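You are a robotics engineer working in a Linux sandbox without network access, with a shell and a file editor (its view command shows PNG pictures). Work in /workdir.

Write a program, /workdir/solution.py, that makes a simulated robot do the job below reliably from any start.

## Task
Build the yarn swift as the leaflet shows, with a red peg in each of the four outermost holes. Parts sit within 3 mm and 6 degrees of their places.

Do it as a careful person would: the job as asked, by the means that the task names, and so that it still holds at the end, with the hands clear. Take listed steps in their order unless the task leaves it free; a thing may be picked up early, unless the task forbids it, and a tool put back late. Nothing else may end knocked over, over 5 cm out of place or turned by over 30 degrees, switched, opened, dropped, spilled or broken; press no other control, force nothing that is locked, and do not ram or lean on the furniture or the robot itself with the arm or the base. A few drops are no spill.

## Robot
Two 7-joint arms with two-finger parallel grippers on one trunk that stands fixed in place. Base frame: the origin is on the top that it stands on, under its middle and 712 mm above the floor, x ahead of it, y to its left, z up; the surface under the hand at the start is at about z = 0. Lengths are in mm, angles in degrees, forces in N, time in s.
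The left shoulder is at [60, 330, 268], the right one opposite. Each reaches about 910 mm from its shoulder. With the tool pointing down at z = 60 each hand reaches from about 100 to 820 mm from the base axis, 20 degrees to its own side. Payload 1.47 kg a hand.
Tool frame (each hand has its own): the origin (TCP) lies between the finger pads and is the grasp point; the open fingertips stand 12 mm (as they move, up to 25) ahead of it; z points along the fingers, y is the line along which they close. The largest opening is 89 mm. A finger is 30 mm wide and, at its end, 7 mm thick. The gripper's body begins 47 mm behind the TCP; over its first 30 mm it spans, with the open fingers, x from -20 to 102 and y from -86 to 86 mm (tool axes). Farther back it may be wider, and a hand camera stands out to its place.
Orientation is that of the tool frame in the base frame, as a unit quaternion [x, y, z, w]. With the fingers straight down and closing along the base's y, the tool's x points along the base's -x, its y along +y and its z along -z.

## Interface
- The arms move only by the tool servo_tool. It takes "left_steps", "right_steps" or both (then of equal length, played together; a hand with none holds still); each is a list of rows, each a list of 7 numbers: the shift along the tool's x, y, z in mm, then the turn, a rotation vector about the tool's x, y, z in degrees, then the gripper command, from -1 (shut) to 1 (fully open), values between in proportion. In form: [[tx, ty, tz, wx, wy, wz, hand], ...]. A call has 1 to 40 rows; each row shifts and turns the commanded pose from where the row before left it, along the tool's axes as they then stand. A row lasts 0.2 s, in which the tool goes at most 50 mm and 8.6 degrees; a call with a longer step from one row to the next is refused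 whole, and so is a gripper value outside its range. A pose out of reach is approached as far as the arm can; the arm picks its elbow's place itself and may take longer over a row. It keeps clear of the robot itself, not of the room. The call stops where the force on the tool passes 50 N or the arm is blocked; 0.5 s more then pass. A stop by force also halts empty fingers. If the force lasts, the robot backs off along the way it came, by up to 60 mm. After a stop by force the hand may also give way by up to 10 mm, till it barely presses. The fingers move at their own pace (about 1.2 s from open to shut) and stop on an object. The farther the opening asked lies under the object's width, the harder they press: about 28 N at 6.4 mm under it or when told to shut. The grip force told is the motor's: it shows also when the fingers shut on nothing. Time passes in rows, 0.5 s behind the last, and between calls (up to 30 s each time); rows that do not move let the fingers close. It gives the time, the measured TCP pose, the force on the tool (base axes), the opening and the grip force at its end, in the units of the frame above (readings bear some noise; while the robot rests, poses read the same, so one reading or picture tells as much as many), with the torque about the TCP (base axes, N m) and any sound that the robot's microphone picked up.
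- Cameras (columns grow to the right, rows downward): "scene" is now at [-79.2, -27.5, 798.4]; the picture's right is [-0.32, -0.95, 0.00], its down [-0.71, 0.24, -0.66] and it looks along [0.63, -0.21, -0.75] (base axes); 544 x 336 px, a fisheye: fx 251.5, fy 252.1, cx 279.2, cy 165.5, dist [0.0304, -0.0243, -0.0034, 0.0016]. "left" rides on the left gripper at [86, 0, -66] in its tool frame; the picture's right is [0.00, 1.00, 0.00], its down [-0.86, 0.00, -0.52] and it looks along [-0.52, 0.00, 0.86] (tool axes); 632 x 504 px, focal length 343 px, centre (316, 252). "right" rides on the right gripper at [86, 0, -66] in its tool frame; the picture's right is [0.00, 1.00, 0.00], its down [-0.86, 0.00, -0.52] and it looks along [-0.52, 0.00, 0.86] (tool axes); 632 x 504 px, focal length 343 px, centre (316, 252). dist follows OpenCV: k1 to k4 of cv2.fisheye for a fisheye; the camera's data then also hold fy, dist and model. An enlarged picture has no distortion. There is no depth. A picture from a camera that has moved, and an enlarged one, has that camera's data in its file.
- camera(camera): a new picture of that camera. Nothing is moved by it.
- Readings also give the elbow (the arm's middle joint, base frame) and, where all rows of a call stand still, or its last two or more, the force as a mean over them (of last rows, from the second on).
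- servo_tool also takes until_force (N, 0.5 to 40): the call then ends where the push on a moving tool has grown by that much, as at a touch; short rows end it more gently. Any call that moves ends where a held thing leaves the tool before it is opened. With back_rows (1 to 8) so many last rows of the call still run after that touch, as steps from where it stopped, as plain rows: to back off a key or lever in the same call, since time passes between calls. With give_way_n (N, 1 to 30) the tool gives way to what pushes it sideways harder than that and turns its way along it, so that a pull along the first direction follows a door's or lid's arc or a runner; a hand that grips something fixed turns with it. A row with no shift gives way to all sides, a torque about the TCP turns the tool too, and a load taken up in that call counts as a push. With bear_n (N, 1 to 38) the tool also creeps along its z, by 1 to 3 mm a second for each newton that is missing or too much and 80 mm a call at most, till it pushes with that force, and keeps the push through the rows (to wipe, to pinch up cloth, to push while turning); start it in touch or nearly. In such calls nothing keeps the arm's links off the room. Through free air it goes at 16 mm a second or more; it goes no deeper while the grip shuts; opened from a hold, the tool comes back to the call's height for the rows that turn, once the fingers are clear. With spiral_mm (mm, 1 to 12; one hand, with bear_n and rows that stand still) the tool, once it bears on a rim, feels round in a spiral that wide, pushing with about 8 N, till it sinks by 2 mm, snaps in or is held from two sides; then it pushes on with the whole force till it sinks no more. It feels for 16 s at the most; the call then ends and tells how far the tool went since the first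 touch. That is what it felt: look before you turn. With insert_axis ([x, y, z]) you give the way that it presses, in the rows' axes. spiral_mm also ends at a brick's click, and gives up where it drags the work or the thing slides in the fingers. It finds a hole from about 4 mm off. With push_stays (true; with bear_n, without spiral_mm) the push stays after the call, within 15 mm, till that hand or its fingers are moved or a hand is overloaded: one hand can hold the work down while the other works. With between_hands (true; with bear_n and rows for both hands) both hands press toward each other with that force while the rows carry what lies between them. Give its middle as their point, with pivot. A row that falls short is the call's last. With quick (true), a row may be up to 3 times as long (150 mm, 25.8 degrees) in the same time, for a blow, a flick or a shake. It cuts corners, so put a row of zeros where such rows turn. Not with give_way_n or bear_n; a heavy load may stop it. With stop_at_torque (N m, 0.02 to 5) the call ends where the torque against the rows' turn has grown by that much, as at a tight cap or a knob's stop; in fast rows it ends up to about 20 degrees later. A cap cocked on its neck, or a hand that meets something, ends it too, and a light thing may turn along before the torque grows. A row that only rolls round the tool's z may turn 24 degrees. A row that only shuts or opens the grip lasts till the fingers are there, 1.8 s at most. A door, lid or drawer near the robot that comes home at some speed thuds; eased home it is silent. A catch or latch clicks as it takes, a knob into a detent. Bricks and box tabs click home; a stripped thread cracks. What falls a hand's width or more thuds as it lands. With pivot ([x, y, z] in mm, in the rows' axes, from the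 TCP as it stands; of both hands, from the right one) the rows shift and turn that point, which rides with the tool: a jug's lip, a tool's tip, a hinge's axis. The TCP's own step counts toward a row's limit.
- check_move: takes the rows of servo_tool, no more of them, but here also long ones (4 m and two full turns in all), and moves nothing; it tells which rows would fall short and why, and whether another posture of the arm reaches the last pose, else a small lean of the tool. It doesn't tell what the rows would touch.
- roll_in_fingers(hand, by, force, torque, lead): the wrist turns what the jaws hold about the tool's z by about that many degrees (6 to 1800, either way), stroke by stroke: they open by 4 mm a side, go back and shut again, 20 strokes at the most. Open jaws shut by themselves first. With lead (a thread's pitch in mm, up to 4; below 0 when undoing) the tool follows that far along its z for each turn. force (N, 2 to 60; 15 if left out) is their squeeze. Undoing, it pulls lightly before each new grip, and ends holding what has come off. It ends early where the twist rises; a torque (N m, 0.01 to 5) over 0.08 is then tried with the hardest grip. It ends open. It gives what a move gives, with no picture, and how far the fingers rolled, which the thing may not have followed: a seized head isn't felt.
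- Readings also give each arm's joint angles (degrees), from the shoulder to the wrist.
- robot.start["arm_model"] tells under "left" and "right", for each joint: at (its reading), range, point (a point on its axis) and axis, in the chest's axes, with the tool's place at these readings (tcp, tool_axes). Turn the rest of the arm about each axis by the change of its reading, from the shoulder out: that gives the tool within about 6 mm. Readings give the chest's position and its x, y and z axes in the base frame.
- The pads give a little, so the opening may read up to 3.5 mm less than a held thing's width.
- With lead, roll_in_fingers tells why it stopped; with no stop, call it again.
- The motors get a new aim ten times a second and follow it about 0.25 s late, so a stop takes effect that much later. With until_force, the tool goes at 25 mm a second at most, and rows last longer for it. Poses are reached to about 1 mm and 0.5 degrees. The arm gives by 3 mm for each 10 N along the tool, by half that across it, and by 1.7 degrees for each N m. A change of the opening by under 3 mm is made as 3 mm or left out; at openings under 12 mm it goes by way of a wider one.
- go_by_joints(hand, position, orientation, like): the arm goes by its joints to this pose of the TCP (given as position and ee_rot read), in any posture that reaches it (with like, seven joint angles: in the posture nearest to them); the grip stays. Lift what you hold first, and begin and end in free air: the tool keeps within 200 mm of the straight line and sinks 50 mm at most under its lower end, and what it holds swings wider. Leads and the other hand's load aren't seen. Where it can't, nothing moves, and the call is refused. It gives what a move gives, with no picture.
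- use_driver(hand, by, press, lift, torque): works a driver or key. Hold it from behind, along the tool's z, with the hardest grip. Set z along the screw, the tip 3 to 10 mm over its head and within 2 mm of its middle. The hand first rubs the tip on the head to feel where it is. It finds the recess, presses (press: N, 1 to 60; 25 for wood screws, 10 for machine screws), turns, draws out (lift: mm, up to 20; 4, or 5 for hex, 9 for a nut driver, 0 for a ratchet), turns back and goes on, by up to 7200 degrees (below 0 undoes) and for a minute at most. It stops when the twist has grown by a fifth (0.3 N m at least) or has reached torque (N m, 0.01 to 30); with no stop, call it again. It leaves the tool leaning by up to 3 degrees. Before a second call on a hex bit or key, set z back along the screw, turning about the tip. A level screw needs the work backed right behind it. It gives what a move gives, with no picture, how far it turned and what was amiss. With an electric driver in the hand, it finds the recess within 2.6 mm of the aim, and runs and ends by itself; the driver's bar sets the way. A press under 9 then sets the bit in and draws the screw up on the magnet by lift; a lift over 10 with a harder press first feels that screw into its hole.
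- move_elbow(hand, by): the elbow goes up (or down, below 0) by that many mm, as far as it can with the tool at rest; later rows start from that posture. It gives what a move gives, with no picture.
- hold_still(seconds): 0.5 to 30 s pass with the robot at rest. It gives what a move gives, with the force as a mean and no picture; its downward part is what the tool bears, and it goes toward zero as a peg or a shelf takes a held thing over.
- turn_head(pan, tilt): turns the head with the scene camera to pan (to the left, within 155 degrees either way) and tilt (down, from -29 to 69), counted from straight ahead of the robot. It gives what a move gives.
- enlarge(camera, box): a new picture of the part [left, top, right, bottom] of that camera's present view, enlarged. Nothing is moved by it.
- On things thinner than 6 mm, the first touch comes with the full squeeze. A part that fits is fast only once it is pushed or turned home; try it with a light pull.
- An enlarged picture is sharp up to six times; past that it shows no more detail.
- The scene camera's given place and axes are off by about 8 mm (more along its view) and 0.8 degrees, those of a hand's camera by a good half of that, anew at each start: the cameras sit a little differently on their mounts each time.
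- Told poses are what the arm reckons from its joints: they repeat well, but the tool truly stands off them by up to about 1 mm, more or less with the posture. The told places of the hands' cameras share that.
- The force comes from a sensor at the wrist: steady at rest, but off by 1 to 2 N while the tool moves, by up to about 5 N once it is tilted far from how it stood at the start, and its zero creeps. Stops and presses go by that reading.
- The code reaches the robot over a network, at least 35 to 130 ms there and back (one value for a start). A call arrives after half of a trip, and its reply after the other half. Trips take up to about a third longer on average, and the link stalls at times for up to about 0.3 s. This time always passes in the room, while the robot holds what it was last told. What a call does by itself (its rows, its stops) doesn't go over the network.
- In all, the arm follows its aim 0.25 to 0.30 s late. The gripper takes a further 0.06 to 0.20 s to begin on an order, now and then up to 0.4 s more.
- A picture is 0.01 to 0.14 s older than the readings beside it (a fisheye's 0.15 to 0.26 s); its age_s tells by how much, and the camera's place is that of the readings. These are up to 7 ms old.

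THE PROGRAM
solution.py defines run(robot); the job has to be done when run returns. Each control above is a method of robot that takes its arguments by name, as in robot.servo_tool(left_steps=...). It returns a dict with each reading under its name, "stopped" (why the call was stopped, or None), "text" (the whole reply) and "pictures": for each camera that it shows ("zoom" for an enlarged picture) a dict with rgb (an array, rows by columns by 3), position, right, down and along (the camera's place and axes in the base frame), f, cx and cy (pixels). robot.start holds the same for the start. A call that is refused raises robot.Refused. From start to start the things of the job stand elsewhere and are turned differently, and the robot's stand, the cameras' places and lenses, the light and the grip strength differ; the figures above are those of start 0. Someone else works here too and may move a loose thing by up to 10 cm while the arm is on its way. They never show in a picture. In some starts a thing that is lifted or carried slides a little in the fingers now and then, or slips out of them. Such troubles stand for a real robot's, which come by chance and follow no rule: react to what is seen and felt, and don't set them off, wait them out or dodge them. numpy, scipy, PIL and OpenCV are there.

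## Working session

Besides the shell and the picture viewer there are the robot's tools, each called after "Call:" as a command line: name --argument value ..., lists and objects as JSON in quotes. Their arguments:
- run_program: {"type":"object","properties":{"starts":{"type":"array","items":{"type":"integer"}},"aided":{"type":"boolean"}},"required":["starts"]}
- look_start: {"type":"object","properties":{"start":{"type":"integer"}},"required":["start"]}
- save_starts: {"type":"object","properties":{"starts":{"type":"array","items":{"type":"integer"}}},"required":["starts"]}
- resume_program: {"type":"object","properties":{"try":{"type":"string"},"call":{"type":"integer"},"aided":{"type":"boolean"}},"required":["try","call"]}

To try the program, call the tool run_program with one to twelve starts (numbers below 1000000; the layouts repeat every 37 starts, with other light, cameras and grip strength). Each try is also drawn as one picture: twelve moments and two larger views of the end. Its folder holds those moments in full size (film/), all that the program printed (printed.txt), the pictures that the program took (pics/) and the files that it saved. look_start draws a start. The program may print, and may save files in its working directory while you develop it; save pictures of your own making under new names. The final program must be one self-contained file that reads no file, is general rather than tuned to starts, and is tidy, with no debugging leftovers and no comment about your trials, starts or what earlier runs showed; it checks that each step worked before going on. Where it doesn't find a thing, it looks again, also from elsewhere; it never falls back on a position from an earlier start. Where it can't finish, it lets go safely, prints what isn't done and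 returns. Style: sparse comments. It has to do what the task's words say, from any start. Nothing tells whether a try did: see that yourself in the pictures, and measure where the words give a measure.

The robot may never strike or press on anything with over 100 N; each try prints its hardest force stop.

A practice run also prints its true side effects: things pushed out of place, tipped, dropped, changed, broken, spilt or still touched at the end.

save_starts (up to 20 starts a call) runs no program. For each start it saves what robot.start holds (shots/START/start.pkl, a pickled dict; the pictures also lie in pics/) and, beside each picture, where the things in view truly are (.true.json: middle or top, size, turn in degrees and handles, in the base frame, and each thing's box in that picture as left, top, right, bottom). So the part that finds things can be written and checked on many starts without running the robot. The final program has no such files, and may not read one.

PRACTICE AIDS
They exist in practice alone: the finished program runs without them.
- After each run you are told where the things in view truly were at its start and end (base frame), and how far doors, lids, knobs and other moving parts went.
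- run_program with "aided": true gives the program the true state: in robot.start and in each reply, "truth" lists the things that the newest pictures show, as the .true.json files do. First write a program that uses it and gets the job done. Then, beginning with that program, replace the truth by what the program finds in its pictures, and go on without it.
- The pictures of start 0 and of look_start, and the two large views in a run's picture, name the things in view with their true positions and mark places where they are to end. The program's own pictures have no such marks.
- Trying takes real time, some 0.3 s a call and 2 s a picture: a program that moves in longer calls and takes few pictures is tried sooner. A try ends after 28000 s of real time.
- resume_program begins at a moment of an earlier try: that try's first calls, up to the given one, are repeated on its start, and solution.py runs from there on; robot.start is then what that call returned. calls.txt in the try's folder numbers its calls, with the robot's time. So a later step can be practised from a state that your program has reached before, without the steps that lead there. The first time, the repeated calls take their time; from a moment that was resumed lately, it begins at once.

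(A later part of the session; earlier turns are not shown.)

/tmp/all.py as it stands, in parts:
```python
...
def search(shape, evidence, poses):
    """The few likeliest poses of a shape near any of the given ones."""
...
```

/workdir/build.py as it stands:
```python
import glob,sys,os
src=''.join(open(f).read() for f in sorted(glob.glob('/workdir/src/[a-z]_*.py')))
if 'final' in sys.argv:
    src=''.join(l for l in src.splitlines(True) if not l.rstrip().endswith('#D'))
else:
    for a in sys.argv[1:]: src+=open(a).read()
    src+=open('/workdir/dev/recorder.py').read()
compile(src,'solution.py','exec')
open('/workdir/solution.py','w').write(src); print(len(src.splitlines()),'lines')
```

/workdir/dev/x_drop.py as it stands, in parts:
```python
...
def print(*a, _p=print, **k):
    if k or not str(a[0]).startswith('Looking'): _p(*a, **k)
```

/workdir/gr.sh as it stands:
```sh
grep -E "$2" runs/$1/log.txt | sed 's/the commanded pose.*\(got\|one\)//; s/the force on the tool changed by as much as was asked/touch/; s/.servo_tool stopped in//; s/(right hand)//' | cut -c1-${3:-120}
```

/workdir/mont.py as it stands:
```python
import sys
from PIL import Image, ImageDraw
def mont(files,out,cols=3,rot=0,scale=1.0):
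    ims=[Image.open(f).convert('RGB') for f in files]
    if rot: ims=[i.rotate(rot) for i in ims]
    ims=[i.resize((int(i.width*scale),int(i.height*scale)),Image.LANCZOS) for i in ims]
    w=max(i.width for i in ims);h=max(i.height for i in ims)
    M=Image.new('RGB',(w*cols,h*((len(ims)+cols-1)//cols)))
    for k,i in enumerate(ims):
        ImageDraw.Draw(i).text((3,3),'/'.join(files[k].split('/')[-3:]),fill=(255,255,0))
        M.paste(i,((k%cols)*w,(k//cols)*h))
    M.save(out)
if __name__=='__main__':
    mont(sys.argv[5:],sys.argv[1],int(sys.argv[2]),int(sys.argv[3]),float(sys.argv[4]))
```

```bash
cd /workdir && python - <<'E'
import glob,re,numpy as np,collections
R=collections.defaultdict(list)
for f in sorted(glob.glob('runs/*/log.txt')):
    run=f.split('/')[1]
    if run<'035': continue
    for b in open(f).read().split('===== '):
        name=b.split('\n')[0]
        if name not in('cross foot','teal arm') or 'lowered' not in b or 'set aside' in b: continue
        L=b.split('\n'); k=next(i for i,l in enumerate(L) if 'lowered' in l)
        a=[i for i in range(k) if '] align' in L[i]]
        if not a: continue
        m=re.search(r'align \[([^\]]*)\] ([\d.]+)',L[a[-1]]); e=[float(x) for x in m[1].split()]
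        t=sum('.servo' in l for l in L[a[-1]:k])
        R[name].append((float(m[2]),np.hypot(*e[:2]),t,len(a),run))
for n,r in R.items():
    print(n,len(r))
    for lo,hi in((0,.3),(.3,.5),(.5,.7),(.7,.9),(.9,1.3)):
        s=[x for x in r if lo<=x[0]<hi]; print('  askew',lo,len(s),sorted(collections.Counter(x[2] for x in s).items()),'aligns %.1f'%np.mean([x[3] for x in s] or [0]))
    print([x for x in r if x[2]>=3])
E
./gr.sh 100_start137 "align" | head -4
```

```text
cross foot 119
  askew 0 42 [(0, 7), (1, 31), (2, 2), (3, 1), (5, 1)] aligns 2.5
  askew 0.3 54 [(0, 10), (1, 34), (2, 6), (3, 1), (4, 3)] aligns 2.6
  askew 0.5 22 [(0, 2), (1, 15), (2, 2), (3, 3)] aligns 2.5
  askew 0.7 1 [(1, 1)] aligns 2.0
  askew 0.9 0 [] aligns 0.0
[(0.6, np.float64(0.6403124237432849), 3, 3, '035_start32'), (0.1, np.float64(0.3605551275463989), 5, 2, '036_start42'), (0.5, np.float64(0.447213595499958), 3, 2, '037_start49'), (0.5, np.float64(0.31622776601683794), 3, 2, '038_start49'), (0.2, np.float64(0.223606797749979), 3, 4, '043_start48'), (0.4, np.float64(0.1), 4, 3, '045_start65'), (0.3, np.float64(0.447213595499958), 3, 3, '048_start85'), (0.4, np.float64(0.58309518948453), 4, 2, '054_start47'), (0.3, np.float64(0.2), 4, 4, '100_start137')]
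teal arm 116
  askew 0 37 [(0, 25), (1, 10), (2, 1), (3, 1)] aligns 2.3
  askew 0.3 55 [(0, 34), (1, 20), (2, 1)] aligns 2.4
  askew 0.5 24 [(0, 17), (1, 7)] aligns 2.4
  askew 0.7 0 [] aligns 0.0
  askew 0.9 0 [] aligns 0.0
[(0.2, np.float64(0.5385164807134504), 3, 3, '041_start63')]
[46 88] align [  0.4   1.  -27.7] 0.7
[49 92] align [-0.9  0.8  0.2] 0.2
[52 94] align [ 0.2 -0.8  0.4] 0.4
[55 96] align [ 0.   0.2 -0.5] 0.3
```

```bash
cd /workdir && ls && ls src dev && python build.py final && grep -cE "note\(|truth|#D" solution.py; awk 'length>100' solution.py | wc -l; wc -l solution.py; diff -rq src src_bak19
```

```text
build.py
dev
ev.sh
gr.sh
keep
lg.sh
mont.py
pics
runs
shots
solution.py
src
src_bak1
src_bak10
src_bak11
src_bak12
src_bak13
src_bak14
src_bak15
src_bak16
src_bak17
src_bak18
src_bak19
src_bak2
src_bak3
src_bak4
src_bak5
src_bak6
src_bak7
src_bak8
src_bak9
start0
tab.py
dev:
bias.py
blow.py
brd.py
cal1.py
callno.py
calset.py
caltest.py
caltest2.py
col.py
collar.py
common.py
cover.py
dim.py
dim2.py
ed.py
err.py
final_044.py
final_049.py
final_056.py
final_058.py
final_067.py
final_078.py
final_093.py
final_097.py
first.py
gap.py
j2.py
joints.py
lying.pkl
lying.pkl2
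mcfoot.py
mini.py
mkstate.py
o1.py
offs.py
p.py
pp.py
probe.py
probe2.py
q.py
r.py
r175.py
recorder.py
rel.py
rel2.py
rel3.py
relz.py
replay151.py
replay151b.py
replay151c.py
rgap.py
rp.py
show.py
spin.py
spin2.py
spin3.py
spin4.py
stage.py
state.py
t_127.py
t_cal.py
t_drag.py
t_lin.py
t_pick.py
t_search.py
tilt.py
tr.py
v.py
wo.py
x_cycle.py
x_drop.py
x_first.py
x_flip.py
x_foot.py
x_groove.py
x_hand.py
x_joint.py
x_k.py
x_leaf.py
x_low.py
x_over.py
x_rub.py
x_snap.py
x_tilt.py
x_under.py
x_zz.py

src:
a_geometry.py
b_shapes.py
c_vision.py
d_search.py
e_arm.py
f_bench.py
g_handle.py
h_job.py
z_run.py
2042 lines
0
0
2042 solution.py
```

```bash
cd /workdir && cp solution.py dev/final_101.py && cp -r src src_bak20 && python -c "import ast;ast.parse(open('solution.py').read());print('ok')" && python -m pyflakes solution.py 2>/dev/null | head
```

```text
ok
```

Call:
run_program --starts '[185,186,187,188,189,190,191,192,193,194,195,196]'

```text
start 185: the program ran to its end; ended at 480 s after 343 calls; force stops 0; side effects: none; picture: runs/101_start185/film.png
truly, at the start (base frame, mm): swift cross foot middle [365.0, -140.0, 18.0], turned -90.0 degrees; swift collar middle [223.0, -325.0, 17.0], turned -19.0 degrees; plain swift arm middle [150.0, -205.0, 15.0], turned -90.0 degrees; teal swift arm middle [150.0, -595.0, 15.0], turned -90.0 degrees; swift peg middle [255.0, -630.0, 53.0], turned -90.0 degrees; swift peg middle [255.0, -715.0, 53.0], turned -90.0 degrees; swift peg middle [345.0, -630.0, 53.0], turned -90.0 degrees; swift peg middle [345.0, -715.0, 53.0], turned -90.0 degrees; felt pen middle [613.0, -114.0, 298.0], turned -100.0 degrees; felt pen middle [623.0, -108.0, 298.0], turned 55.0 degrees; felt pen middle [612.0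, -130.0, 302.0], turned -99.0 degrees; felt pen middle [612.0, -145.0, 302.0], turned 50.0 degrees; sealed crayon case middle [625.0, 86.0, 422.0], turned -90.0 degrees; felt pen middle [612.0, -174.0, 298.0], turned 56.0 degrees; jute pouch middle [635.0, -143.0, 310.0], turned -90.0 degrees; twine roll middle [623.0, -383.0, 322.0], turned -90.0 degrees
truly, at the end (base frame, mm): swift cross foot middle [285.0, -400.0, 18.0], turned -180.0 degrees; swift spindle middle [285.0, -400.0, 54.0], turned -149.0 degrees; swift collar middle [285.0, -400.0, 41.0], turned -45.0 degrees; plain swift arm middle [285.0, -400.0, 61.0], turned 136.0 degrees; teal swift arm middle [285.0, -400.0, 61.0], turned 45.0 degrees; swift peg middle [402.0, -284.0, 101.0], turned -29.0 degrees; swift peg middle [403.0, -516.0, 101.0], turned -60.0 degrees; swift peg middle [168.0, -516.0, 101.0], turned -105.0 degrees; swift peg middle [168.0, -285.0, 101.0], turned -15.0 degrees; coloured pencil middle [610.0, -713.0, 308.0], turned -167.0 degrees; coloured pencil middle [610.0, -751.0, 308.0], turned -133.0 degrees; paper towel roll middle [590.0, 383.0, 302.0], turned 90.0 degrees; coloured pencil middle [617.0, -721.0, 307.0], turned 117.0 degrees; coloured pencil middle [616.0, -778.0, 307.0], turned -155.0 degrees; coloured pencil middle [623.0, -764.0, 305.0], turned 143.0 degrees; jute pouch middle [635.0, -742.0, 310.0], turned -90.0 degrees
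truly, parts that move: left socket flap turns from 0 (shut) to 95 (open) degrees: -0 at the start, -0 to -0 on the way, -0 at the end
The yarn swift is built.

start 186: the program ran to its end; ended at 513 s after 376 calls; force stops 0; side effects: none; picture: runs/101_start186/film.png
truly, at the start (base frame, mm): swift cross foot middle [364.0, 90.0, 18.0], turned -114.0 degrees; swift spindle middle [255.0, 50.0, 50.0], turned -90.0 degrees; swift collar middle [204.0, -283.0, 17.0], turned -179.0 degrees; plain swift arm middle [152.0, -70.0, 15.0], turned -105.0 degrees; teal swift arm middle [128.0, -592.0, 15.0], turned -74.0 degrees; swift peg middle [255.0, -480.0, 53.0], turned -90.0 degrees; swift peg middle [255.0, -565.0, 53.0], turned -90.0 degrees; swift peg middle [345.0, -565.0, 53.0], turned -90.0 degrees; jute pouch middle [635.0, 7.0, 310.0], turned -90.0 degrees; twine roll middle [624.0, -233.0, 246.0], turned -90.0 degrees; twine roll middle [624.0, -233.0, 322.0], turned -90.0 degrees; yarn swift leaflet middle [510.0, -250.0, 133.0], turned -90.0 degrees; big clear tub middle [624.0, -297.0, 296.0], turned -90.0 degrees; twine roll middle [624.0, -297.0, 246.0], turned -90.0 degrees; twine roll middle [624.0, -297.0, 322.0], turned -90.0 degrees; swift bottom foot middle [285.0, -250.0, 18.0], turned -90.0 degrees
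truly, at the end (base frame, mm): swift cross foot middle [284.0, -250.0, 18.0], turned -180.0 degrees; swift spindle middle [284.0, -249.0, 54.0], turned -135.0 degrees; swift collar middle [284.0, -250.0, 41.0], turned -178.0 degrees; plain swift arm middle [284.0, -249.0, 61.0], turned 136.0 degrees; teal swift arm middle [284.0, -249.0, 61.0], turned 45.0 degrees; swift peg middle [400.0, -132.0, 101.0], turned -29.0 degrees; swift peg middle [166.0, -133.0, 101.0], turned 16.0 degrees; swift peg middle [168.0, -366.0, 101.0], turned -73.0 degrees; swift peg middle [401.0, -364.0, 101.0], turned -60.0 degrees; felt pen middle [612.0, 20.0, 302.0], turned -99.0 degrees; felt pen middle [612.0, 5.0, 302.0], turned 50.0 degrees; felt pen middle [612.0, -24.0, 298.0], turned 56.0 degrees; jute pouch middle [635.0, 7.0, 310.0], turned -90.0 degrees; paper towel roll middle [590.0, 533.0, 302.0], turned 90.0 degrees; sealed crayon case middle [625.0, 237.0, 422.0], turned -90.0 degrees; twine roll middle [624.0, -233.0, 322.0], turned -90.0 degrees
truly, parts that move: left socket flap turns from 0 (shut) to 95 (open) degrees: -0 at the start, -0 to -0 on the way, -0 at the end
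The yarn swift is built.

start 187: the program ran to its end; ended at 591 s after 451 calls; force stops 0; side effects: none; picture: runs/101_start187/film.png
truly, at the start (base frame, mm): swift cross foot middle [328.0, -50.0, 18.0], turned 86.0 degrees; swift collar middle [357.0, -307.0, 17.0], turned 37.0 degrees; plain swift arm middle [150.0, -155.0, 15.0], turned -90.0 degrees; teal swift arm middle [171.0, -499.0, 15.0], turned 177.0 degrees; swift peg middle [255.0, -580.0, 53.0], turned -90.0 degrees; swift peg middle [255.0, -665.0, 53.0], turned -90.0 degrees; swift peg middle [345.0, -580.0, 53.0], turned -90.0 degrees; swift peg middle [345.0, -665.0, 53.0], turned -90.0 degrees; felt pen middle [613.0, -64.0, 298.0], turned -100.0 degrees; felt pen middle [612.0, -80.0, 302.0], turned -99.0 degrees; felt pen middle [612.0, -95.0, 302.0], turned 50.0 degrees; felt pen middle [612.0, -124.0, 298.0], turned 56.0 degrees; jute pouch middle [635.0, -93.0, 310.0], turned -90.0 degrees; sealed crayon case middle [625.0, 136.0, 422.0], turned -90.0 degrees; twine roll middle [623.0, -333.0, 322.0], turned -90.0 degrees; twine roll middle [623.0, -333.0, 246.0], turned -90.0 degrees
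truly, at the end (base frame, mm): swift cross foot middle [285.0, -350.0, 18.0], turned 0.0 degrees; swift spindle middle [285.0, -350.0, 54.0], turned -149.0 degrees; swift collar middle [285.0, -350.0, 41.0], turned 1.0 degrees; plain swift arm middle [285.0, -349.0, 61.0], turned 135.0 degrees; teal swift arm middle [286.0, -349.0, 61.0], turned -135.0 degrees; swift peg middle [403.0, -232.0, 101.0], turned -4.0 degrees; swift peg middle [402.0, -466.0, 101.0], turned -44.0 degrees; swift peg middle [169.0, -466.0, 101.0], turned -97.0 degrees; swift peg middle [169.0, -233.0, 101.0], turned 0.0 degrees; coloured pencil middle [610.0, -701.0, 308.0], turned -133.0 degrees; coloured pencil middle [617.0, -671.0, 307.0], turned 117.0 degrees; coloured pencil middle [616.0, -728.0, 307.0], turned -155.0 degrees; paper towel roll middle [590.0, 433.0, 302.0], turned 90.0 degrees; jute pouch middle [635.0, -692.0, 310.0], turned -90.0 degrees; coloured pencil middle [654.0, -683.0, 310.0], turned -10.0 degrees; felt pen middle [611.0, -882.0, 305.0], turned -52.0 degrees
truly, parts that move: left socket flap turns from 0 (shut) to 95 (open) degrees: -0 at the start, -0 to -0 on the way, -0 at the end
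Looking again: the cross foot isn't where it was seen
The yarn swift is built.

start 188: the program ran to its end; ended at 491 s after 350 calls; force stops 0; side effects: none; picture: runs/101_start188/film.png
truly, at the start (base frame, mm): swift cross foot middle [409.0, -17.0, 18.0], turned 111.0 degrees; swift spindle middle [255.0, -50.0, 50.0], turned -90.0 degrees; swift collar middle [325.0, -165.0, 17.0], turned -20.0 degrees; plain swift arm middle [150.0, -155.0, 15.0], turned -90.0 degrees; teal swift arm middle [130.0, -595.0, 15.0], turned 111.0 degrees; swift peg middle [255.0, -580.0, 53.0], turned -90.0 degrees; swift peg middle [255.0, -665.0, 53.0], turned -90.0 degrees; swift peg middle [345.0, -580.0, 53.0], turned -90.0 degrees; swift peg middle [345.0, -665.0, 53.0], turned -90.0 degrees; felt pen middle [612.0, -95.0, 302.0], turned 50.0 degrees; felt pen middle [612.0, -124.0, 298.0], turned 56.0 degrees; felt pen middle [629.0, -113.0, 295.0], turned -165.0 degrees; jute pouch middle [635.0, -93.0, 310.0], turned -90.0 degrees; sealed crayon case middle [625.0, 136.0, 422.0], turned -90.0 degrees; twine roll middle [623.0, -333.0, 322.0], turned -90.0 degrees; twine roll middle [623.0, -333.0, 246.0], turned -90.0 degrees
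truly, at the end (base frame, mm): swift cross foot middle [285.0, -350.0, 18.0], turned 0.0 degrees; swift spindle middle [285.0, -350.0, 54.0], turned -150.0 degrees; swift collar middle [285.0, -350.0, 41.0], turned -45.0 degrees; plain swift arm middle [285.0, -350.0, 61.0], turned 135.0 degrees; teal swift arm middle [285.0, -350.0, 61.0], turned -135.0 degrees; swift peg middle [402.0, -234.0, 101.0], turned -14.0 degrees; swift peg middle [401.0, -467.0, 101.0], turned -45.0 degrees; swift peg middle [168.0, -467.0, 101.0], turned -105.0 degrees; swift peg middle [169.0, -232.0, 101.0], turned 0.0 degrees; coloured pencil middle [610.0, -663.0, 308.0], turned -167.0 degrees; coloured pencil middle [610.0, -701.0, 308.0], turned -133.0 degrees; coloured pencil middle [617.0, -671.0, 307.0], turned 117.0 degrees; coloured pencil middle [616.0, -728.0, 307.0], turned -155.0 degrees; coloured pencil middle [623.0, -714.0, 305.0], turned 143.0 degrees; paper towel roll middle [590.0, 433.0, 302.0], turned 90.0 degrees; jute pouch middle [635.0, -692.0, 310.0], turned -90.0 degrees
truly, parts that move: left socket flap turns from 0 (shut) to 95 (open) degrees: -0 at the start, -0 to -0 on the way, -0 at the end
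The yarn swift is built.

start 189: the program ran to its end; ended at 536 s after 385 calls; force stops 0; side effects: none; picture: runs/101_start189/film.png
truly, at the start (base frame, mm): swift cross foot middle [365.0, -90.0, 18.0], turned -90.0 degrees; swift spindle middle [255.0, -50.0, 50.0], turned -90.0 degrees; swift collar middle [303.0, 4.0, 17.0], turned 150.0 degrees; plain swift arm middle [150.0, -155.0, 15.0], turned -90.0 degrees; teal swift arm middle [150.0, -545.0, 15.0], turned -90.0 degrees; swift peg middle [255.0, -580.0, 53.0], turned -90.0 degrees; swift peg middle [255.0, -665.0, 53.0], turned -90.0 degrees; swift peg middle [345.0, -580.0, 53.0], turned -90.0 degrees; swift peg middle [345.0, -665.0, 53.0], turned -90.0 degrees; felt pen middle [612.0, -80.0, 302.0], turned -99.0 degrees; felt pen middle [612.0, -95.0, 302.0], turned 50.0 degrees; felt pen middle [625.0, -99.0, 298.0], turned -103.0 degrees; felt pen middle [612.0, -124.0, 298.0], turned 56.0 degrees; felt pen middle [629.0, -113.0, 295.0], turned -165.0 degrees; jute pouch middle [635.0, -93.0, 310.0], turned -90.0 degrees; sealed crayon case middle [625.0, 136.0, 422.0], turned -90.0 degrees
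truly, at the end (base frame, mm): swift cross foot middle [285.0, -350.0, 18.0], turned 180.0 degrees; swift spindle middle [285.0, -350.0, 54.0], turned -150.0 degrees; swift collar middle [284.0, -350.0, 41.0], turned 89.0 degrees; plain swift arm middle [285.0, -351.0, 61.0], turned 134.0 degrees; teal swift arm middle [285.0, -350.0, 61.0], turned 44.0 degrees; swift peg middle [403.0, -235.0, 101.0], turned -16.0 degrees; swift peg middle [401.0, -468.0, 101.0], turned -45.0 degrees; swift peg middle [167.0, -465.0, 101.0], turned -117.0 degrees; swift peg middle [170.0, -233.0, 101.0], turned 0.0 degrees; coloured pencil middle [610.0, -663.0, 308.0], turned -167.0 degrees; coloured pencil middle [610.0, -701.0, 308.0], turned -133.0 degrees; coloured pencil middle [617.0, -671.0, 307.0], turned 117.0 degrees; coloured pencil middle [616.0, -728.0, 307.0], turned -155.0 degrees; paper towel roll middle [590.0, 433.0, 302.0], turned 90.0 degrees; jute pouch middle [635.0, -692.0, 310.0], turned -90.0 degrees; coloured pencil middle [654.0, -683.0, 310.0], turned -10.0 degrees
truly, parts that move: left socket flap turns from 0 (shut) to 95 (open) degrees: -0 at the start, -0 to -0 on the way, -0 at the end
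Looking again: stopped in row 8 (right hand): the held thing left the tool; the commanded pose is now the measured one
The yarn swift is built.

start 190: the program ran to its end; ended at 461 s after 336 calls; force stops 0; side effects: none; picture: runs/101_start190/film.png
truly, at the start (base frame, mm): swift cross foot middle [351.0, -316.0, 18.0], turned -87.0 degrees; swift collar middle [336.0, -27.0, 17.0], turned 8.0 degrees; plain swift arm middle [129.0, -62.0, 15.0], turned 83.0 degrees; teal swift arm middle [149.0, -589.0, 15.0], turned 73.0 degrees; swift peg middle [255.0, -580.0, 53.0], turned -90.0 degrees; swift peg middle [255.0, -665.0, 53.0], turned -90.0 degrees; swift peg middle [345.0, -580.0, 53.0], turned -90.0 degrees; swift peg middle [345.0, -665.0, 53.0], turned -90.0 degrees; jute pouch middle [635.0, -93.0, 310.0], turned -90.0 degrees; sealed crayon case middle [625.0, 137.0, 422.0], turned -90.0 degrees; twine roll middle [624.0, -333.0, 322.0], turned -90.0 degrees; twine roll middle [624.0, -333.0, 246.0], turned -90.0 degrees; yarn swift leaflet middle [510.0, -350.0, 133.0], turned -90.0 degrees; twine roll middle [624.0, -397.0, 322.0], turned -90.0 degrees; big clear tub middle [624.0, -397.0, 296.0], turned -90.0 degrees; twine roll middle [624.0, -397.0, 246.0], turned -90.0 degrees
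truly, at the end (base frame, mm): swift cross foot middle [285.0, -350.0, 18.0], turned 0.0 degrees; swift spindle middle [285.0, -350.0, 54.0], turned -150.0 degrees; swift collar middle [285.0, -350.0, 41.0], turned -45.0 degrees; plain swift arm middle [285.0, -349.0, 61.0], turned -45.0 degrees; teal swift arm middle [285.0, -350.0, 61.0], turned -135.0 degrees; swift peg middle [401.0, -233.0, 101.0], turned -15.0 degrees; swift peg middle [400.0, -467.0, 101.0], turned -45.0 degrees; swift peg middle [168.0, -466.0, 101.0], turned -105.0 degrees; swift peg middle [169.0, -232.0, 101.0], turned 0.0 degrees; coloured pencil middle [610.0, -701.0, 308.0], turned -133.0 degrees; coloured pencil middle [610.0, -720.0, 308.0], turned -146.0 degrees; coloured pencil middle [617.0, -670.0, 307.0], turned 117.0 degrees; coloured pencil middle [616.0, -728.0, 307.0], turned -155.0 degrees; paper towel roll middle [590.0, 433.0, 302.0], turned 90.0 degrees; jute pouch middle [635.0, -692.0, 310.0], turned -90.0 degrees; coloured pencil middle [654.0, -683.0, 310.0], turned -10.0 degrees
truly, parts that move: left socket flap turns from 0 (shut) to 95 (open) degrees: -0 at the start, -0 to -0 on the way, -0 at the end
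The yarn swift is built.

start 191: the program ran to its end; ended at 819 s after 654 calls; force stops 0; side effects: none; picture: runs/101_start191/film.png
truly, at the start (base frame, mm): swift cross foot middle [365.0, -90.0, 18.0], turned -90.0 degrees; swift collar middle [261.0, -5.0, 17.0], turned 109.0 degrees; plain swift arm middle [161.0, -194.0, 15.0], turned 87.0 degrees; teal swift arm middle [162.0, -587.0, 15.0], turned 75.0 degrees; swift peg middle [255.0, -580.0, 53.0], turned -90.0 degrees; swift peg middle [255.0, -665.0, 53.0], turned -90.0 degrees; swift peg middle [345.0, -580.0, 53.0], turned -90.0 degrees; swift peg middle [345.0, -665.0, 53.0], turned -90.0 degrees; jute pouch middle [635.0, -93.0, 310.0], turned -90.0 degrees; twine roll middle [623.0, -333.0, 246.0], turned -90.0 degrees; twine roll middle [623.0, -333.0, 322.0], turned -90.0 degrees; sealed crayon case middle [625.0, 136.0, 422.0], turned -90.0 degrees; yarn swift leaflet middle [510.0, -350.0, 133.0], turned -90.0 degrees; twine roll middle [623.0, -397.0, 246.0], turned -90.0 degrees; big clear tub middle [623.0, -397.0, 296.0], turned -90.0 degrees; twine roll middle [623.0, -397.0, 322.0], turned -90.0 degrees
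truly, at the end (base frame, mm): swift cross foot middle [285.0, -350.0, 18.0], turned 180.0 degrees; swift spindle middle [285.0, -350.0, 54.0], turned -150.0 degrees; swift collar middle [285.0, -350.0, 41.0], turned 46.0 degrees; plain swift arm middle [286.0, -350.0, 61.0], turned -45.0 degrees; teal swift arm middle [286.0, -350.0, 61.0], turned -135.0 degrees; swift peg middle [402.0, -233.0, 101.0], turned -22.0 degrees; swift peg middle [639.0, -815.0, 11.0], turned -42.0 degrees; swift peg middle [169.0, -467.0, 101.0], turned -104.0 degrees; swift peg middle [403.0, -466.0, 101.0], turned -62.0 degrees; paper towel roll middle [590.0, 433.0, 302.0], turned 90.0 degrees; coloured pencil middle [617.0, -671.0, 307.0], turned 117.0 degrees; coloured pencil middle [610.0, -701.0, 308.0], turned -133.0 degrees; coloured pencil middle [616.0, -728.0, 307.0], turned -155.0 degrees; coloured pencil middle [623.0, -714.0, 305.0], turned 143.0 degrees; jute pouch middle [635.0, -692.0, 310.0], turned -90.0 degrees; twine roll middle [623.0, -461.0, 322.0], turned -90.0 degrees
truly, parts that move: left socket flap turns from 0 (shut) to 95 (open) degrees: -0 at the start, -0 to -0 on the way, -0 at the end
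Looking again: stopped in row 7 (right hand): the held thing left the tool; the commanded pose is now the measured one
Not done: peg.

start 192: the program ran to its end; ended at 467 s after 348 calls; force stops 0; side effects: none; picture: runs/101_start192/film.png
truly, at the start (base frame, mm): swift cross foot middle [397.0, -55.0, 17.0], turned 5.0 degrees; swift collar middle [351.0, -416.0, 17.0], turned -152.0 degrees; plain swift arm middle [154.0, -99.0, 15.0], turned 98.0 degrees; teal swift arm middle [126.0, -648.0, 15.0], turned -107.0 degrees; swift peg middle [255.0, -580.0, 53.0], turned -90.0 degrees; swift peg middle [255.0, -665.0, 53.0], turned -90.0 degrees; swift peg middle [345.0, -580.0, 53.0], turned -90.0 degrees; swift peg middle [345.0, -665.0, 53.0], turned -90.0 degrees; jute pouch middle [635.0, -93.0, 310.0], turned -90.0 degrees; sealed crayon case middle [625.0, 137.0, 422.0], turned -90.0 degrees; twine roll middle [624.0, -333.0, 246.0], turned -90.0 degrees; twine roll middle [624.0, -333.0, 322.0], turned -90.0 degrees; yarn swift leaflet middle [510.0, -350.0, 133.0], turned -90.0 degrees; big clear tub middle [624.0, -397.0, 296.0], turned -90.0 degrees; twine roll middle [624.0, -397.0, 246.0], turned -90.0 degrees; twine roll middle [624.0, -397.0, 322.0], turned -90.0 degrees
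truly, at the end (base frame, mm): swift cross foot middle [285.0, -350.0, 18.0], turned 0.0 degrees; swift spindle middle [285.0, -350.0, 54.0], turned -150.0 degrees; swift collar middle [285.0, -350.0, 41.0], turned -135.0 degrees; plain swift arm middle [285.0, -350.0, 61.0], turned -45.0 degrees; teal swift arm middle [285.0, -350.0, 61.0], turned 45.0 degrees; swift peg middle [401.0, -233.0, 101.0], turned -14.0 degrees; swift peg middle [402.0, -466.0, 101.0], turned -44.0 degrees; swift peg middle [168.0, -467.0, 101.0], turned -105.0 degrees; swift peg middle [168.0, -233.0, 101.0], turned 0.0 degrees; coloured pencil middle [610.0, -701.0, 308.0], turned -133.0 degrees; coloured pencil middle [617.0, -670.0, 307.0], turned 117.0 degrees; paper towel roll middle [590.0, 433.0, 302.0], turned 90.0 degrees; coloured pencil middle [616.0, -728.0, 307.0], turned -155.0 degrees; jute pouch middle [635.0, -692.0, 310.0], turned -90.0 degrees; coloured pencil middle [654.0, -683.0, 310.0], turned -10.0 degrees; felt pen middle [612.0, -882.0, 305.0], turned -52.0 degrees
truly, parts that move: left socket flap turns from 0 (shut) to 95 (open) degrees: -0 at the start, -0 to -0 on the way, -0 at the end
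The yarn swift is built.

start 193: the program ran to its end; ended at 561 s after 419 calls; force stops 0; side effects: none; picture: runs/101_start193/film.png
truly, at the start (base frame, mm): swift cross foot middle [362.0, -12.0, 18.0], turned 96.0 degrees; swift spindle middle [255.0, 0.0, 50.0], turned -90.0 degrees; swift collar middle [208.0, -365.0, 17.0], turned -13.0 degrees; plain swift arm middle [150.0, -105.0, 15.0], turned -90.0 degrees; teal swift arm middle [131.0, -577.0, 15.0], turned -116.0 degrees; swift peg middle [255.0, -530.0, 53.0], turned -90.0 degrees; swift peg middle [255.0, -615.0, 53.0], turned -90.0 degrees; swift peg middle [345.0, -530.0, 53.0], turned -90.0 degrees; swift peg middle [345.0, -615.0, 53.0], turned -90.0 degrees; twine roll middle [623.0, -283.0, 246.0], turned -90.0 degrees; yarn swift leaflet middle [510.0, -300.0, 133.0], turned -90.0 degrees; twine roll middle [623.0, -283.0, 322.0], turned -90.0 degrees; twine roll middle [623.0, -347.0, 246.0], turned -90.0 degrees; big clear tub middle [623.0, -347.0, 296.0], turned -90.0 degrees; sealed crayon case middle [625.0, 186.0, 422.0], turned -90.0 degrees; twine roll middle [623.0, -347.0, 322.0], turned -90.0 degrees
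truly, at the end (base frame, mm): swift cross foot middle [285.0, -300.0, 18.0], turned 0.0 degrees; swift spindle middle [285.0, -300.0, 54.0], turned -138.0 degrees; swift collar middle [285.0, -300.0, 41.0], turned 0.0 degrees; plain swift arm middle [285.0, -300.0, 61.0], turned 135.0 degrees; teal swift arm middle [285.0, -301.0, 61.0], turned 45.0 degrees; swift peg middle [402.0, -185.0, 101.0], turned -3.0 degrees; swift peg middle [401.0, -417.0, 101.0], turned -45.0 degrees; swift peg middle [168.0, -417.0, 101.0], turned -90.0 degrees; swift peg middle [169.0, -183.0, 101.0], turned 15.0 degrees; coloured pencil middle [610.0, -651.0, 308.0], turned -133.0 degrees; coloured pencil middle [610.0, -671.0, 308.0], turned -146.0 degrees; coloured pencil middle [617.0, -621.0, 307.0], turned 117.0 degrees; coloured pencil middle [616.0, -678.0, 307.0], turned -155.0 degrees; paper towel roll middle [590.0, 483.0, 302.0], turned 90.0 degrees; jute pouch middle [635.0, -642.0, 310.0], turned -90.0 degrees; coloured pencil middle [654.0, -633.0, 310.0], turned -10.0 degrees
truly, parts that move: left socket flap turns from 0 (shut) to 95 (open) degrees: -0 at the start, -0 to -0 on the way, -0 at the end
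Looking again: stopped in row 10 (right hand): the held thing left the tool; the commanded pose is now the measured one
Looking again: the collar isn't where it was seen
The yarn swift is built.

start 194: the program ran to its end; ended at 487 s after 340 calls; force stops 0; side effects: none; picture: runs/101_start194/film.png
truly, at the start (base frame, mm): swift cross foot middle [377.0, -281.0, 18.0], turned -91.0 degrees; swift collar middle [244.0, -180.0, 17.0], turned -84.0 degrees; plain swift arm middle [150.0, -155.0, 15.0], turned -90.0 degrees; teal swift arm middle [138.0, -644.0, 15.0], turned 73.0 degrees; swift peg middle [255.0, -580.0, 53.0], turned -90.0 degrees; swift peg middle [255.0, -665.0, 53.0], turned -90.0 degrees; swift peg middle [345.0, -580.0, 53.0], turned -90.0 degrees; swift peg middle [345.0, -665.0, 53.0], turned -90.0 degrees; felt pen middle [612.0, -124.0, 298.0], turned 56.0 degrees; jute pouch middle [635.0, -93.0, 310.0], turned -90.0 degrees; sealed crayon case middle [625.0, 137.0, 422.0], turned -90.0 degrees; twine roll middle [624.0, -333.0, 246.0], turned -90.0 degrees; yarn swift leaflet middle [510.0, -350.0, 133.0], turned -90.0 degrees; twine roll middle [624.0, -333.0, 322.0], turned -90.0 degrees; twine roll middle [624.0, -397.0, 246.0], turned -90.0 degrees; big clear tub middle [624.0, -397.0, 296.0], turned -90.0 degrees
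truly, at the end (base frame, mm): swift cross foot middle [285.0, -350.0, 18.0], turned 180.0 degrees; swift spindle middle [285.0, -350.0, 54.0], turned -150.0 degrees; swift collar middle [285.0, -350.0, 41.0], turned -134.0 degrees; plain swift arm middle [284.0, -350.0, 61.0], turned 135.0 degrees; teal swift arm middle [284.0, -350.0, 61.0], turned -135.0 degrees; swift peg middle [401.0, -233.0, 101.0], turned -15.0 degrees; swift peg middle [400.0, -467.0, 101.0], turned -44.0 degrees; swift peg middle [168.0, -467.0, 101.0], turned -105.0 degrees; swift peg middle [169.0, -233.0, 101.0], turned -1.0 degrees; coloured pencil middle [610.0, -663.0, 308.0], turned -167.0 degrees; coloured pencil middle [610.0, -701.0, 308.0], turned -133.0 degrees; coloured pencil middle [610.0, -720.0, 308.0], turned -146.0 degrees; coloured pencil middle [617.0, -670.0, 307.0], turned 117.0 degrees; coloured pencil middle [616.0, -728.0, 307.0], turned -155.0 degrees; paper towel roll middle [590.0, 433.0, 302.0], turned 90.0 degrees; jute pouch middle [635.0, -692.0, 310.0], turned -90.0 degrees
truly, parts that move: left socket flap turns from 0 (shut) to 95 (open) degrees: -0 at the start, -0 to -0 on the way, -0 at the end
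The yarn swift is built.

start 195: the program ran to its end; ended at 504 s after 348 calls; force stops 0; side effects: none; picture: runs/101_start195/film.png
truly, at the start (base frame, mm): swift cross foot middle [401.0, 547.0, 17.0], turned 0.0 degrees; swift collar middle [267.0, 606.0, 17.0], turned 162.0 degrees; plain swift arm middle [115.0, 453.0, 15.0], turned 7.0 degrees; teal swift arm middle [219.0, -122.0, 15.0], turned -1.0 degrees; swift peg middle [255.0, 20.0, 53.0], turned -90.0 degrees; swift peg middle [255.0, -65.0, 53.0], turned -90.0 degrees; swift peg middle [345.0, 20.0, 53.0], turned -90.0 degrees; swift peg middle [345.0, -65.0, 53.0], turned -90.0 degrees; twine roll middle [624.0, 139.0, 246.0], turned -90.0 degrees; big clear tub middle [624.0, 203.0, 296.0], turned -90.0 degrees; twine roll middle [624.0, 203.0, 322.0], turned -90.0 degrees; twine roll middle [624.0, 203.0, 246.0], turned -90.0 degrees; big tub lid middle [624.0, 203.0, 394.0], turned -90.0 degrees; felt pen middle [612.0, 520.0, 302.0], turned -99.0 degrees; felt pen middle [612.0, 505.0, 302.0], turned 50.0 degrees; felt pen middle [613.0, 536.0, 298.0], turned -100.0 degrees
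truly, at the end (base frame, mm): swift cross foot middle [285.0, 250.0, 18.0], turned 0.0 degrees; swift spindle middle [285.0, 250.0, 54.0], turned -165.0 degrees; swift collar middle [285.0, 250.0, 41.0], turned 92.0 degrees; plain swift arm middle [286.0, 250.0, 61.0], turned -45.0 degrees; teal swift arm middle [286.0, 251.0, 61.0], turned 45.0 degrees; swift peg middle [402.0, 367.0, 101.0], turned -29.0 degrees; swift peg middle [402.0, 133.0, 101.0], turned -60.0 degrees; swift peg middle [169.0, 134.0, 101.0], turned -105.0 degrees; swift peg middle [170.0, 367.0, 101.0], turned -15.0 degrees; jute pouch middle [635.0, -92.0, 310.0], turned -90.0 degrees; felt pen middle [612.0, -479.0, 296.0], turned -88.0 degrees; felt pen middle [612.0, -501.0, 296.0], turned 147.0 degrees; felt pen middle [612.0, -520.0, 296.0], turned 142.0 degrees; felt pen middle [612.0, -536.0, 300.0], turned -111.0 degrees; felt pen middle [612.0, -342.0, 301.0], turned 140.0 degrees; felt pen middle [611.0, -328.0, 305.0], turned -41.0 degrees
The yarn swift is built.

start 196: the program ran to its end; ended at 482 s after 345 calls; force stops 0; side effects: none; picture: runs/101_start196/film.png
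truly, at the start (base frame, mm): swift cross foot middle [387.0, 44.0, 18.0], turned -166.0 degrees; swift spindle middle [255.0, 50.0, 50.0], turned -90.0 degrees; swift collar middle [341.0, -76.0, 17.0], turned -164.0 degrees; plain swift arm middle [150.0, -55.0, 15.0], turned -90.0 degrees; teal swift arm middle [127.0, -571.0, 15.0], turned -71.0 degrees; swift peg middle [255.0, -480.0, 53.0], turned -90.0 degrees; swift peg middle [255.0, -565.0, 53.0], turned -90.0 degrees; swift peg middle [345.0, -480.0, 53.0], turned -90.0 degrees; swift peg middle [345.0, -565.0, 53.0], turned -90.0 degrees; felt pen middle [612.0, 20.0, 302.0], turned -99.0 degrees; felt pen middle [613.0, 36.0, 298.0], turned -100.0 degrees; felt pen middle [623.0, 43.0, 298.0], turned 55.0 degrees; jute pouch middle [635.0, 7.0, 310.0], turned -90.0 degrees; twine roll middle [624.0, -233.0, 322.0], turned -90.0 degrees; twine roll middle [624.0, -233.0, 246.0], turned -90.0 degrees; twine roll middle [624.0, -297.0, 322.0], turned -90.0 degrees
truly, at the end (base frame, mm): swift cross foot middle [285.0, -250.0, 18.0], turned -180.0 degrees; swift spindle middle [285.0, -250.0, 54.0], turned -135.0 degrees; swift collar middle [285.0, -250.0, 41.0], turned -179.0 degrees; plain swift arm middle [285.0, -250.0, 61.0], turned 135.0 degrees; teal swift arm middle [285.0, -250.0, 61.0], turned 46.0 degrees; swift peg middle [400.0, -132.0, 101.0], turned -29.0 degrees; swift peg middle [168.0, -134.0, 101.0], turned 15.0 degrees; swift peg middle [402.0, -366.0, 101.0], turned -59.0 degrees; felt pen middle [613.0, 36.0, 298.0], turned -100.0 degrees; felt pen middle [612.0, 20.0, 302.0], turned -99.0 degrees; felt pen middle [612.0, 5.0, 302.0], turned 50.0 degrees; felt pen middle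 [612.0, -24.0, 298.0], turned 56.0 degrees; paper towel roll middle [590.0, 533.0, 302.0], turned 90.0 degrees; jute pouch middle [635.0, 7.0, 310.0], turned -90.0 degrees; sealed crayon case middle [625.0, 237.0, 422.0], turned -90.0 degrees; twine roll middle [624.0, -233.0, 322.0], turned -90.0 degrees
truly, parts that move: left socket flap turns from 0 (shut) to 95 (open) degrees: -0 at the start, -0 to -0 on the way, -0 at the end
The yarn swift is built.
```

```bash
cd /workdir && cmp solution.py dev/final_101.py && ls runs/101_start196 runs/101_start196/pics | tail -30; ls runs/101_start191 ; ls runs/101_start191/pics | wc -l; mkdir -p keep/101_191 keep/101_196; cp -r runs/101_start191/* keep/101_191/ ; cp -r runs/101_start196/* keep/101_196/
```

```text
348_zoom.json
348_zoom.png
350_right.json
350_right.png
351_zoom.json
351_zoom.png
355_right.json
355_right.png
356_zoom.json
356_zoom.png
358_right.json
358_right.png
359_zoom.json
359_zoom.png
362_right.json
362_right.png
363_zoom.json
363_zoom.png
366_right.json
366_right.png
367_zoom.json
367_zoom.png
375_right.json
375_right.png
378_right.json
378_right.png
381_right.json
381_right.png
384_right.json
384_right.png
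calls.txt
film
film.png
pics
printed.txt
solution.py
514
```

View /workdir/runs/101_start196/film.png

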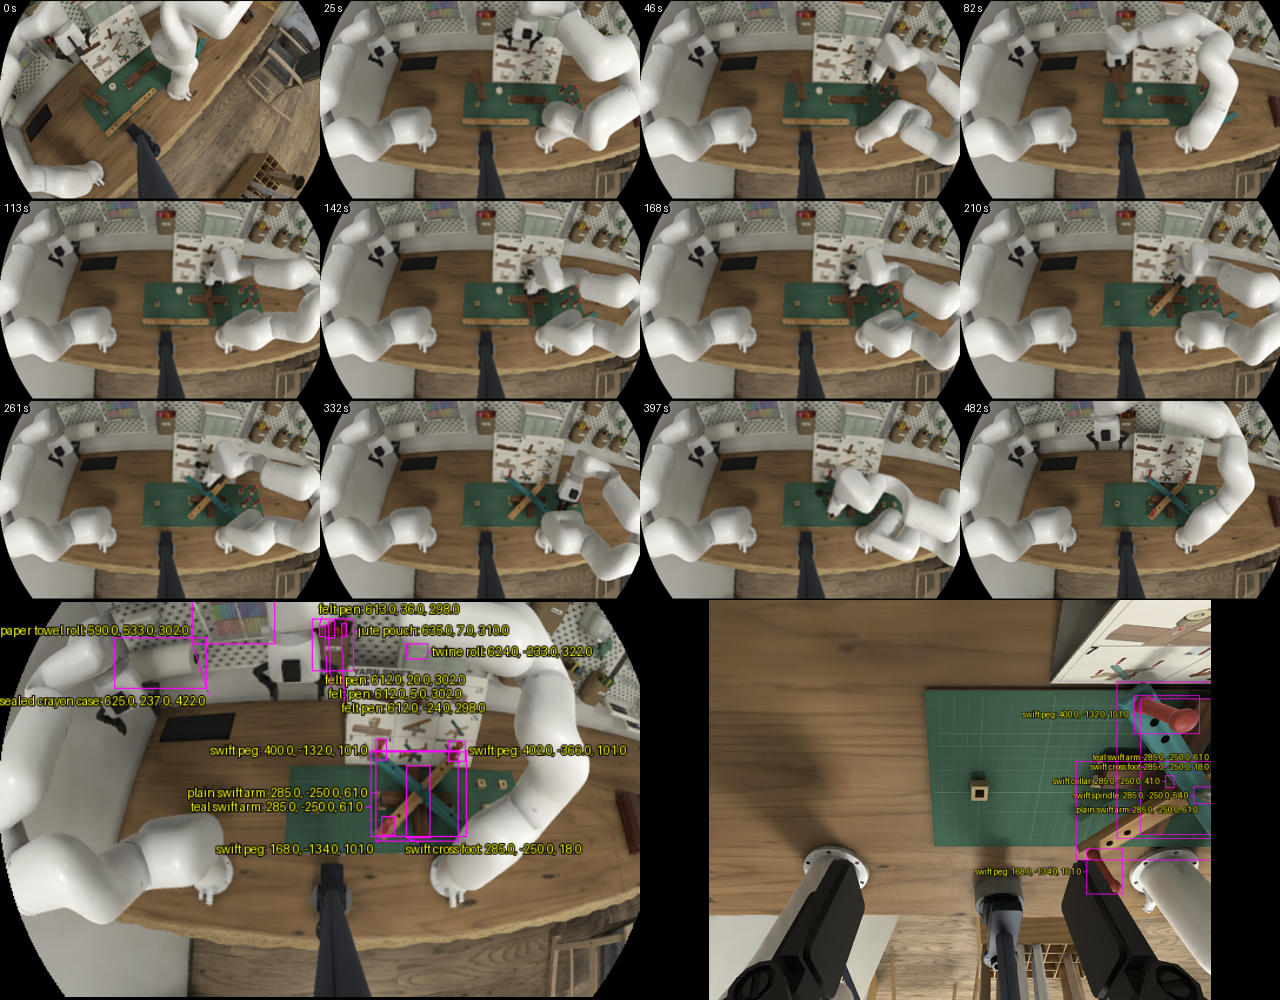

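```bash
cd /workdir && python mont.py /tmp/m196.png 2 0 1 keep/101_196/pics/375_right.png keep/101_196/pics/378_right.png keep/101_196/pics/381_right.png keep/101_196/pics/384_right.png
```

```text
(no output)
```

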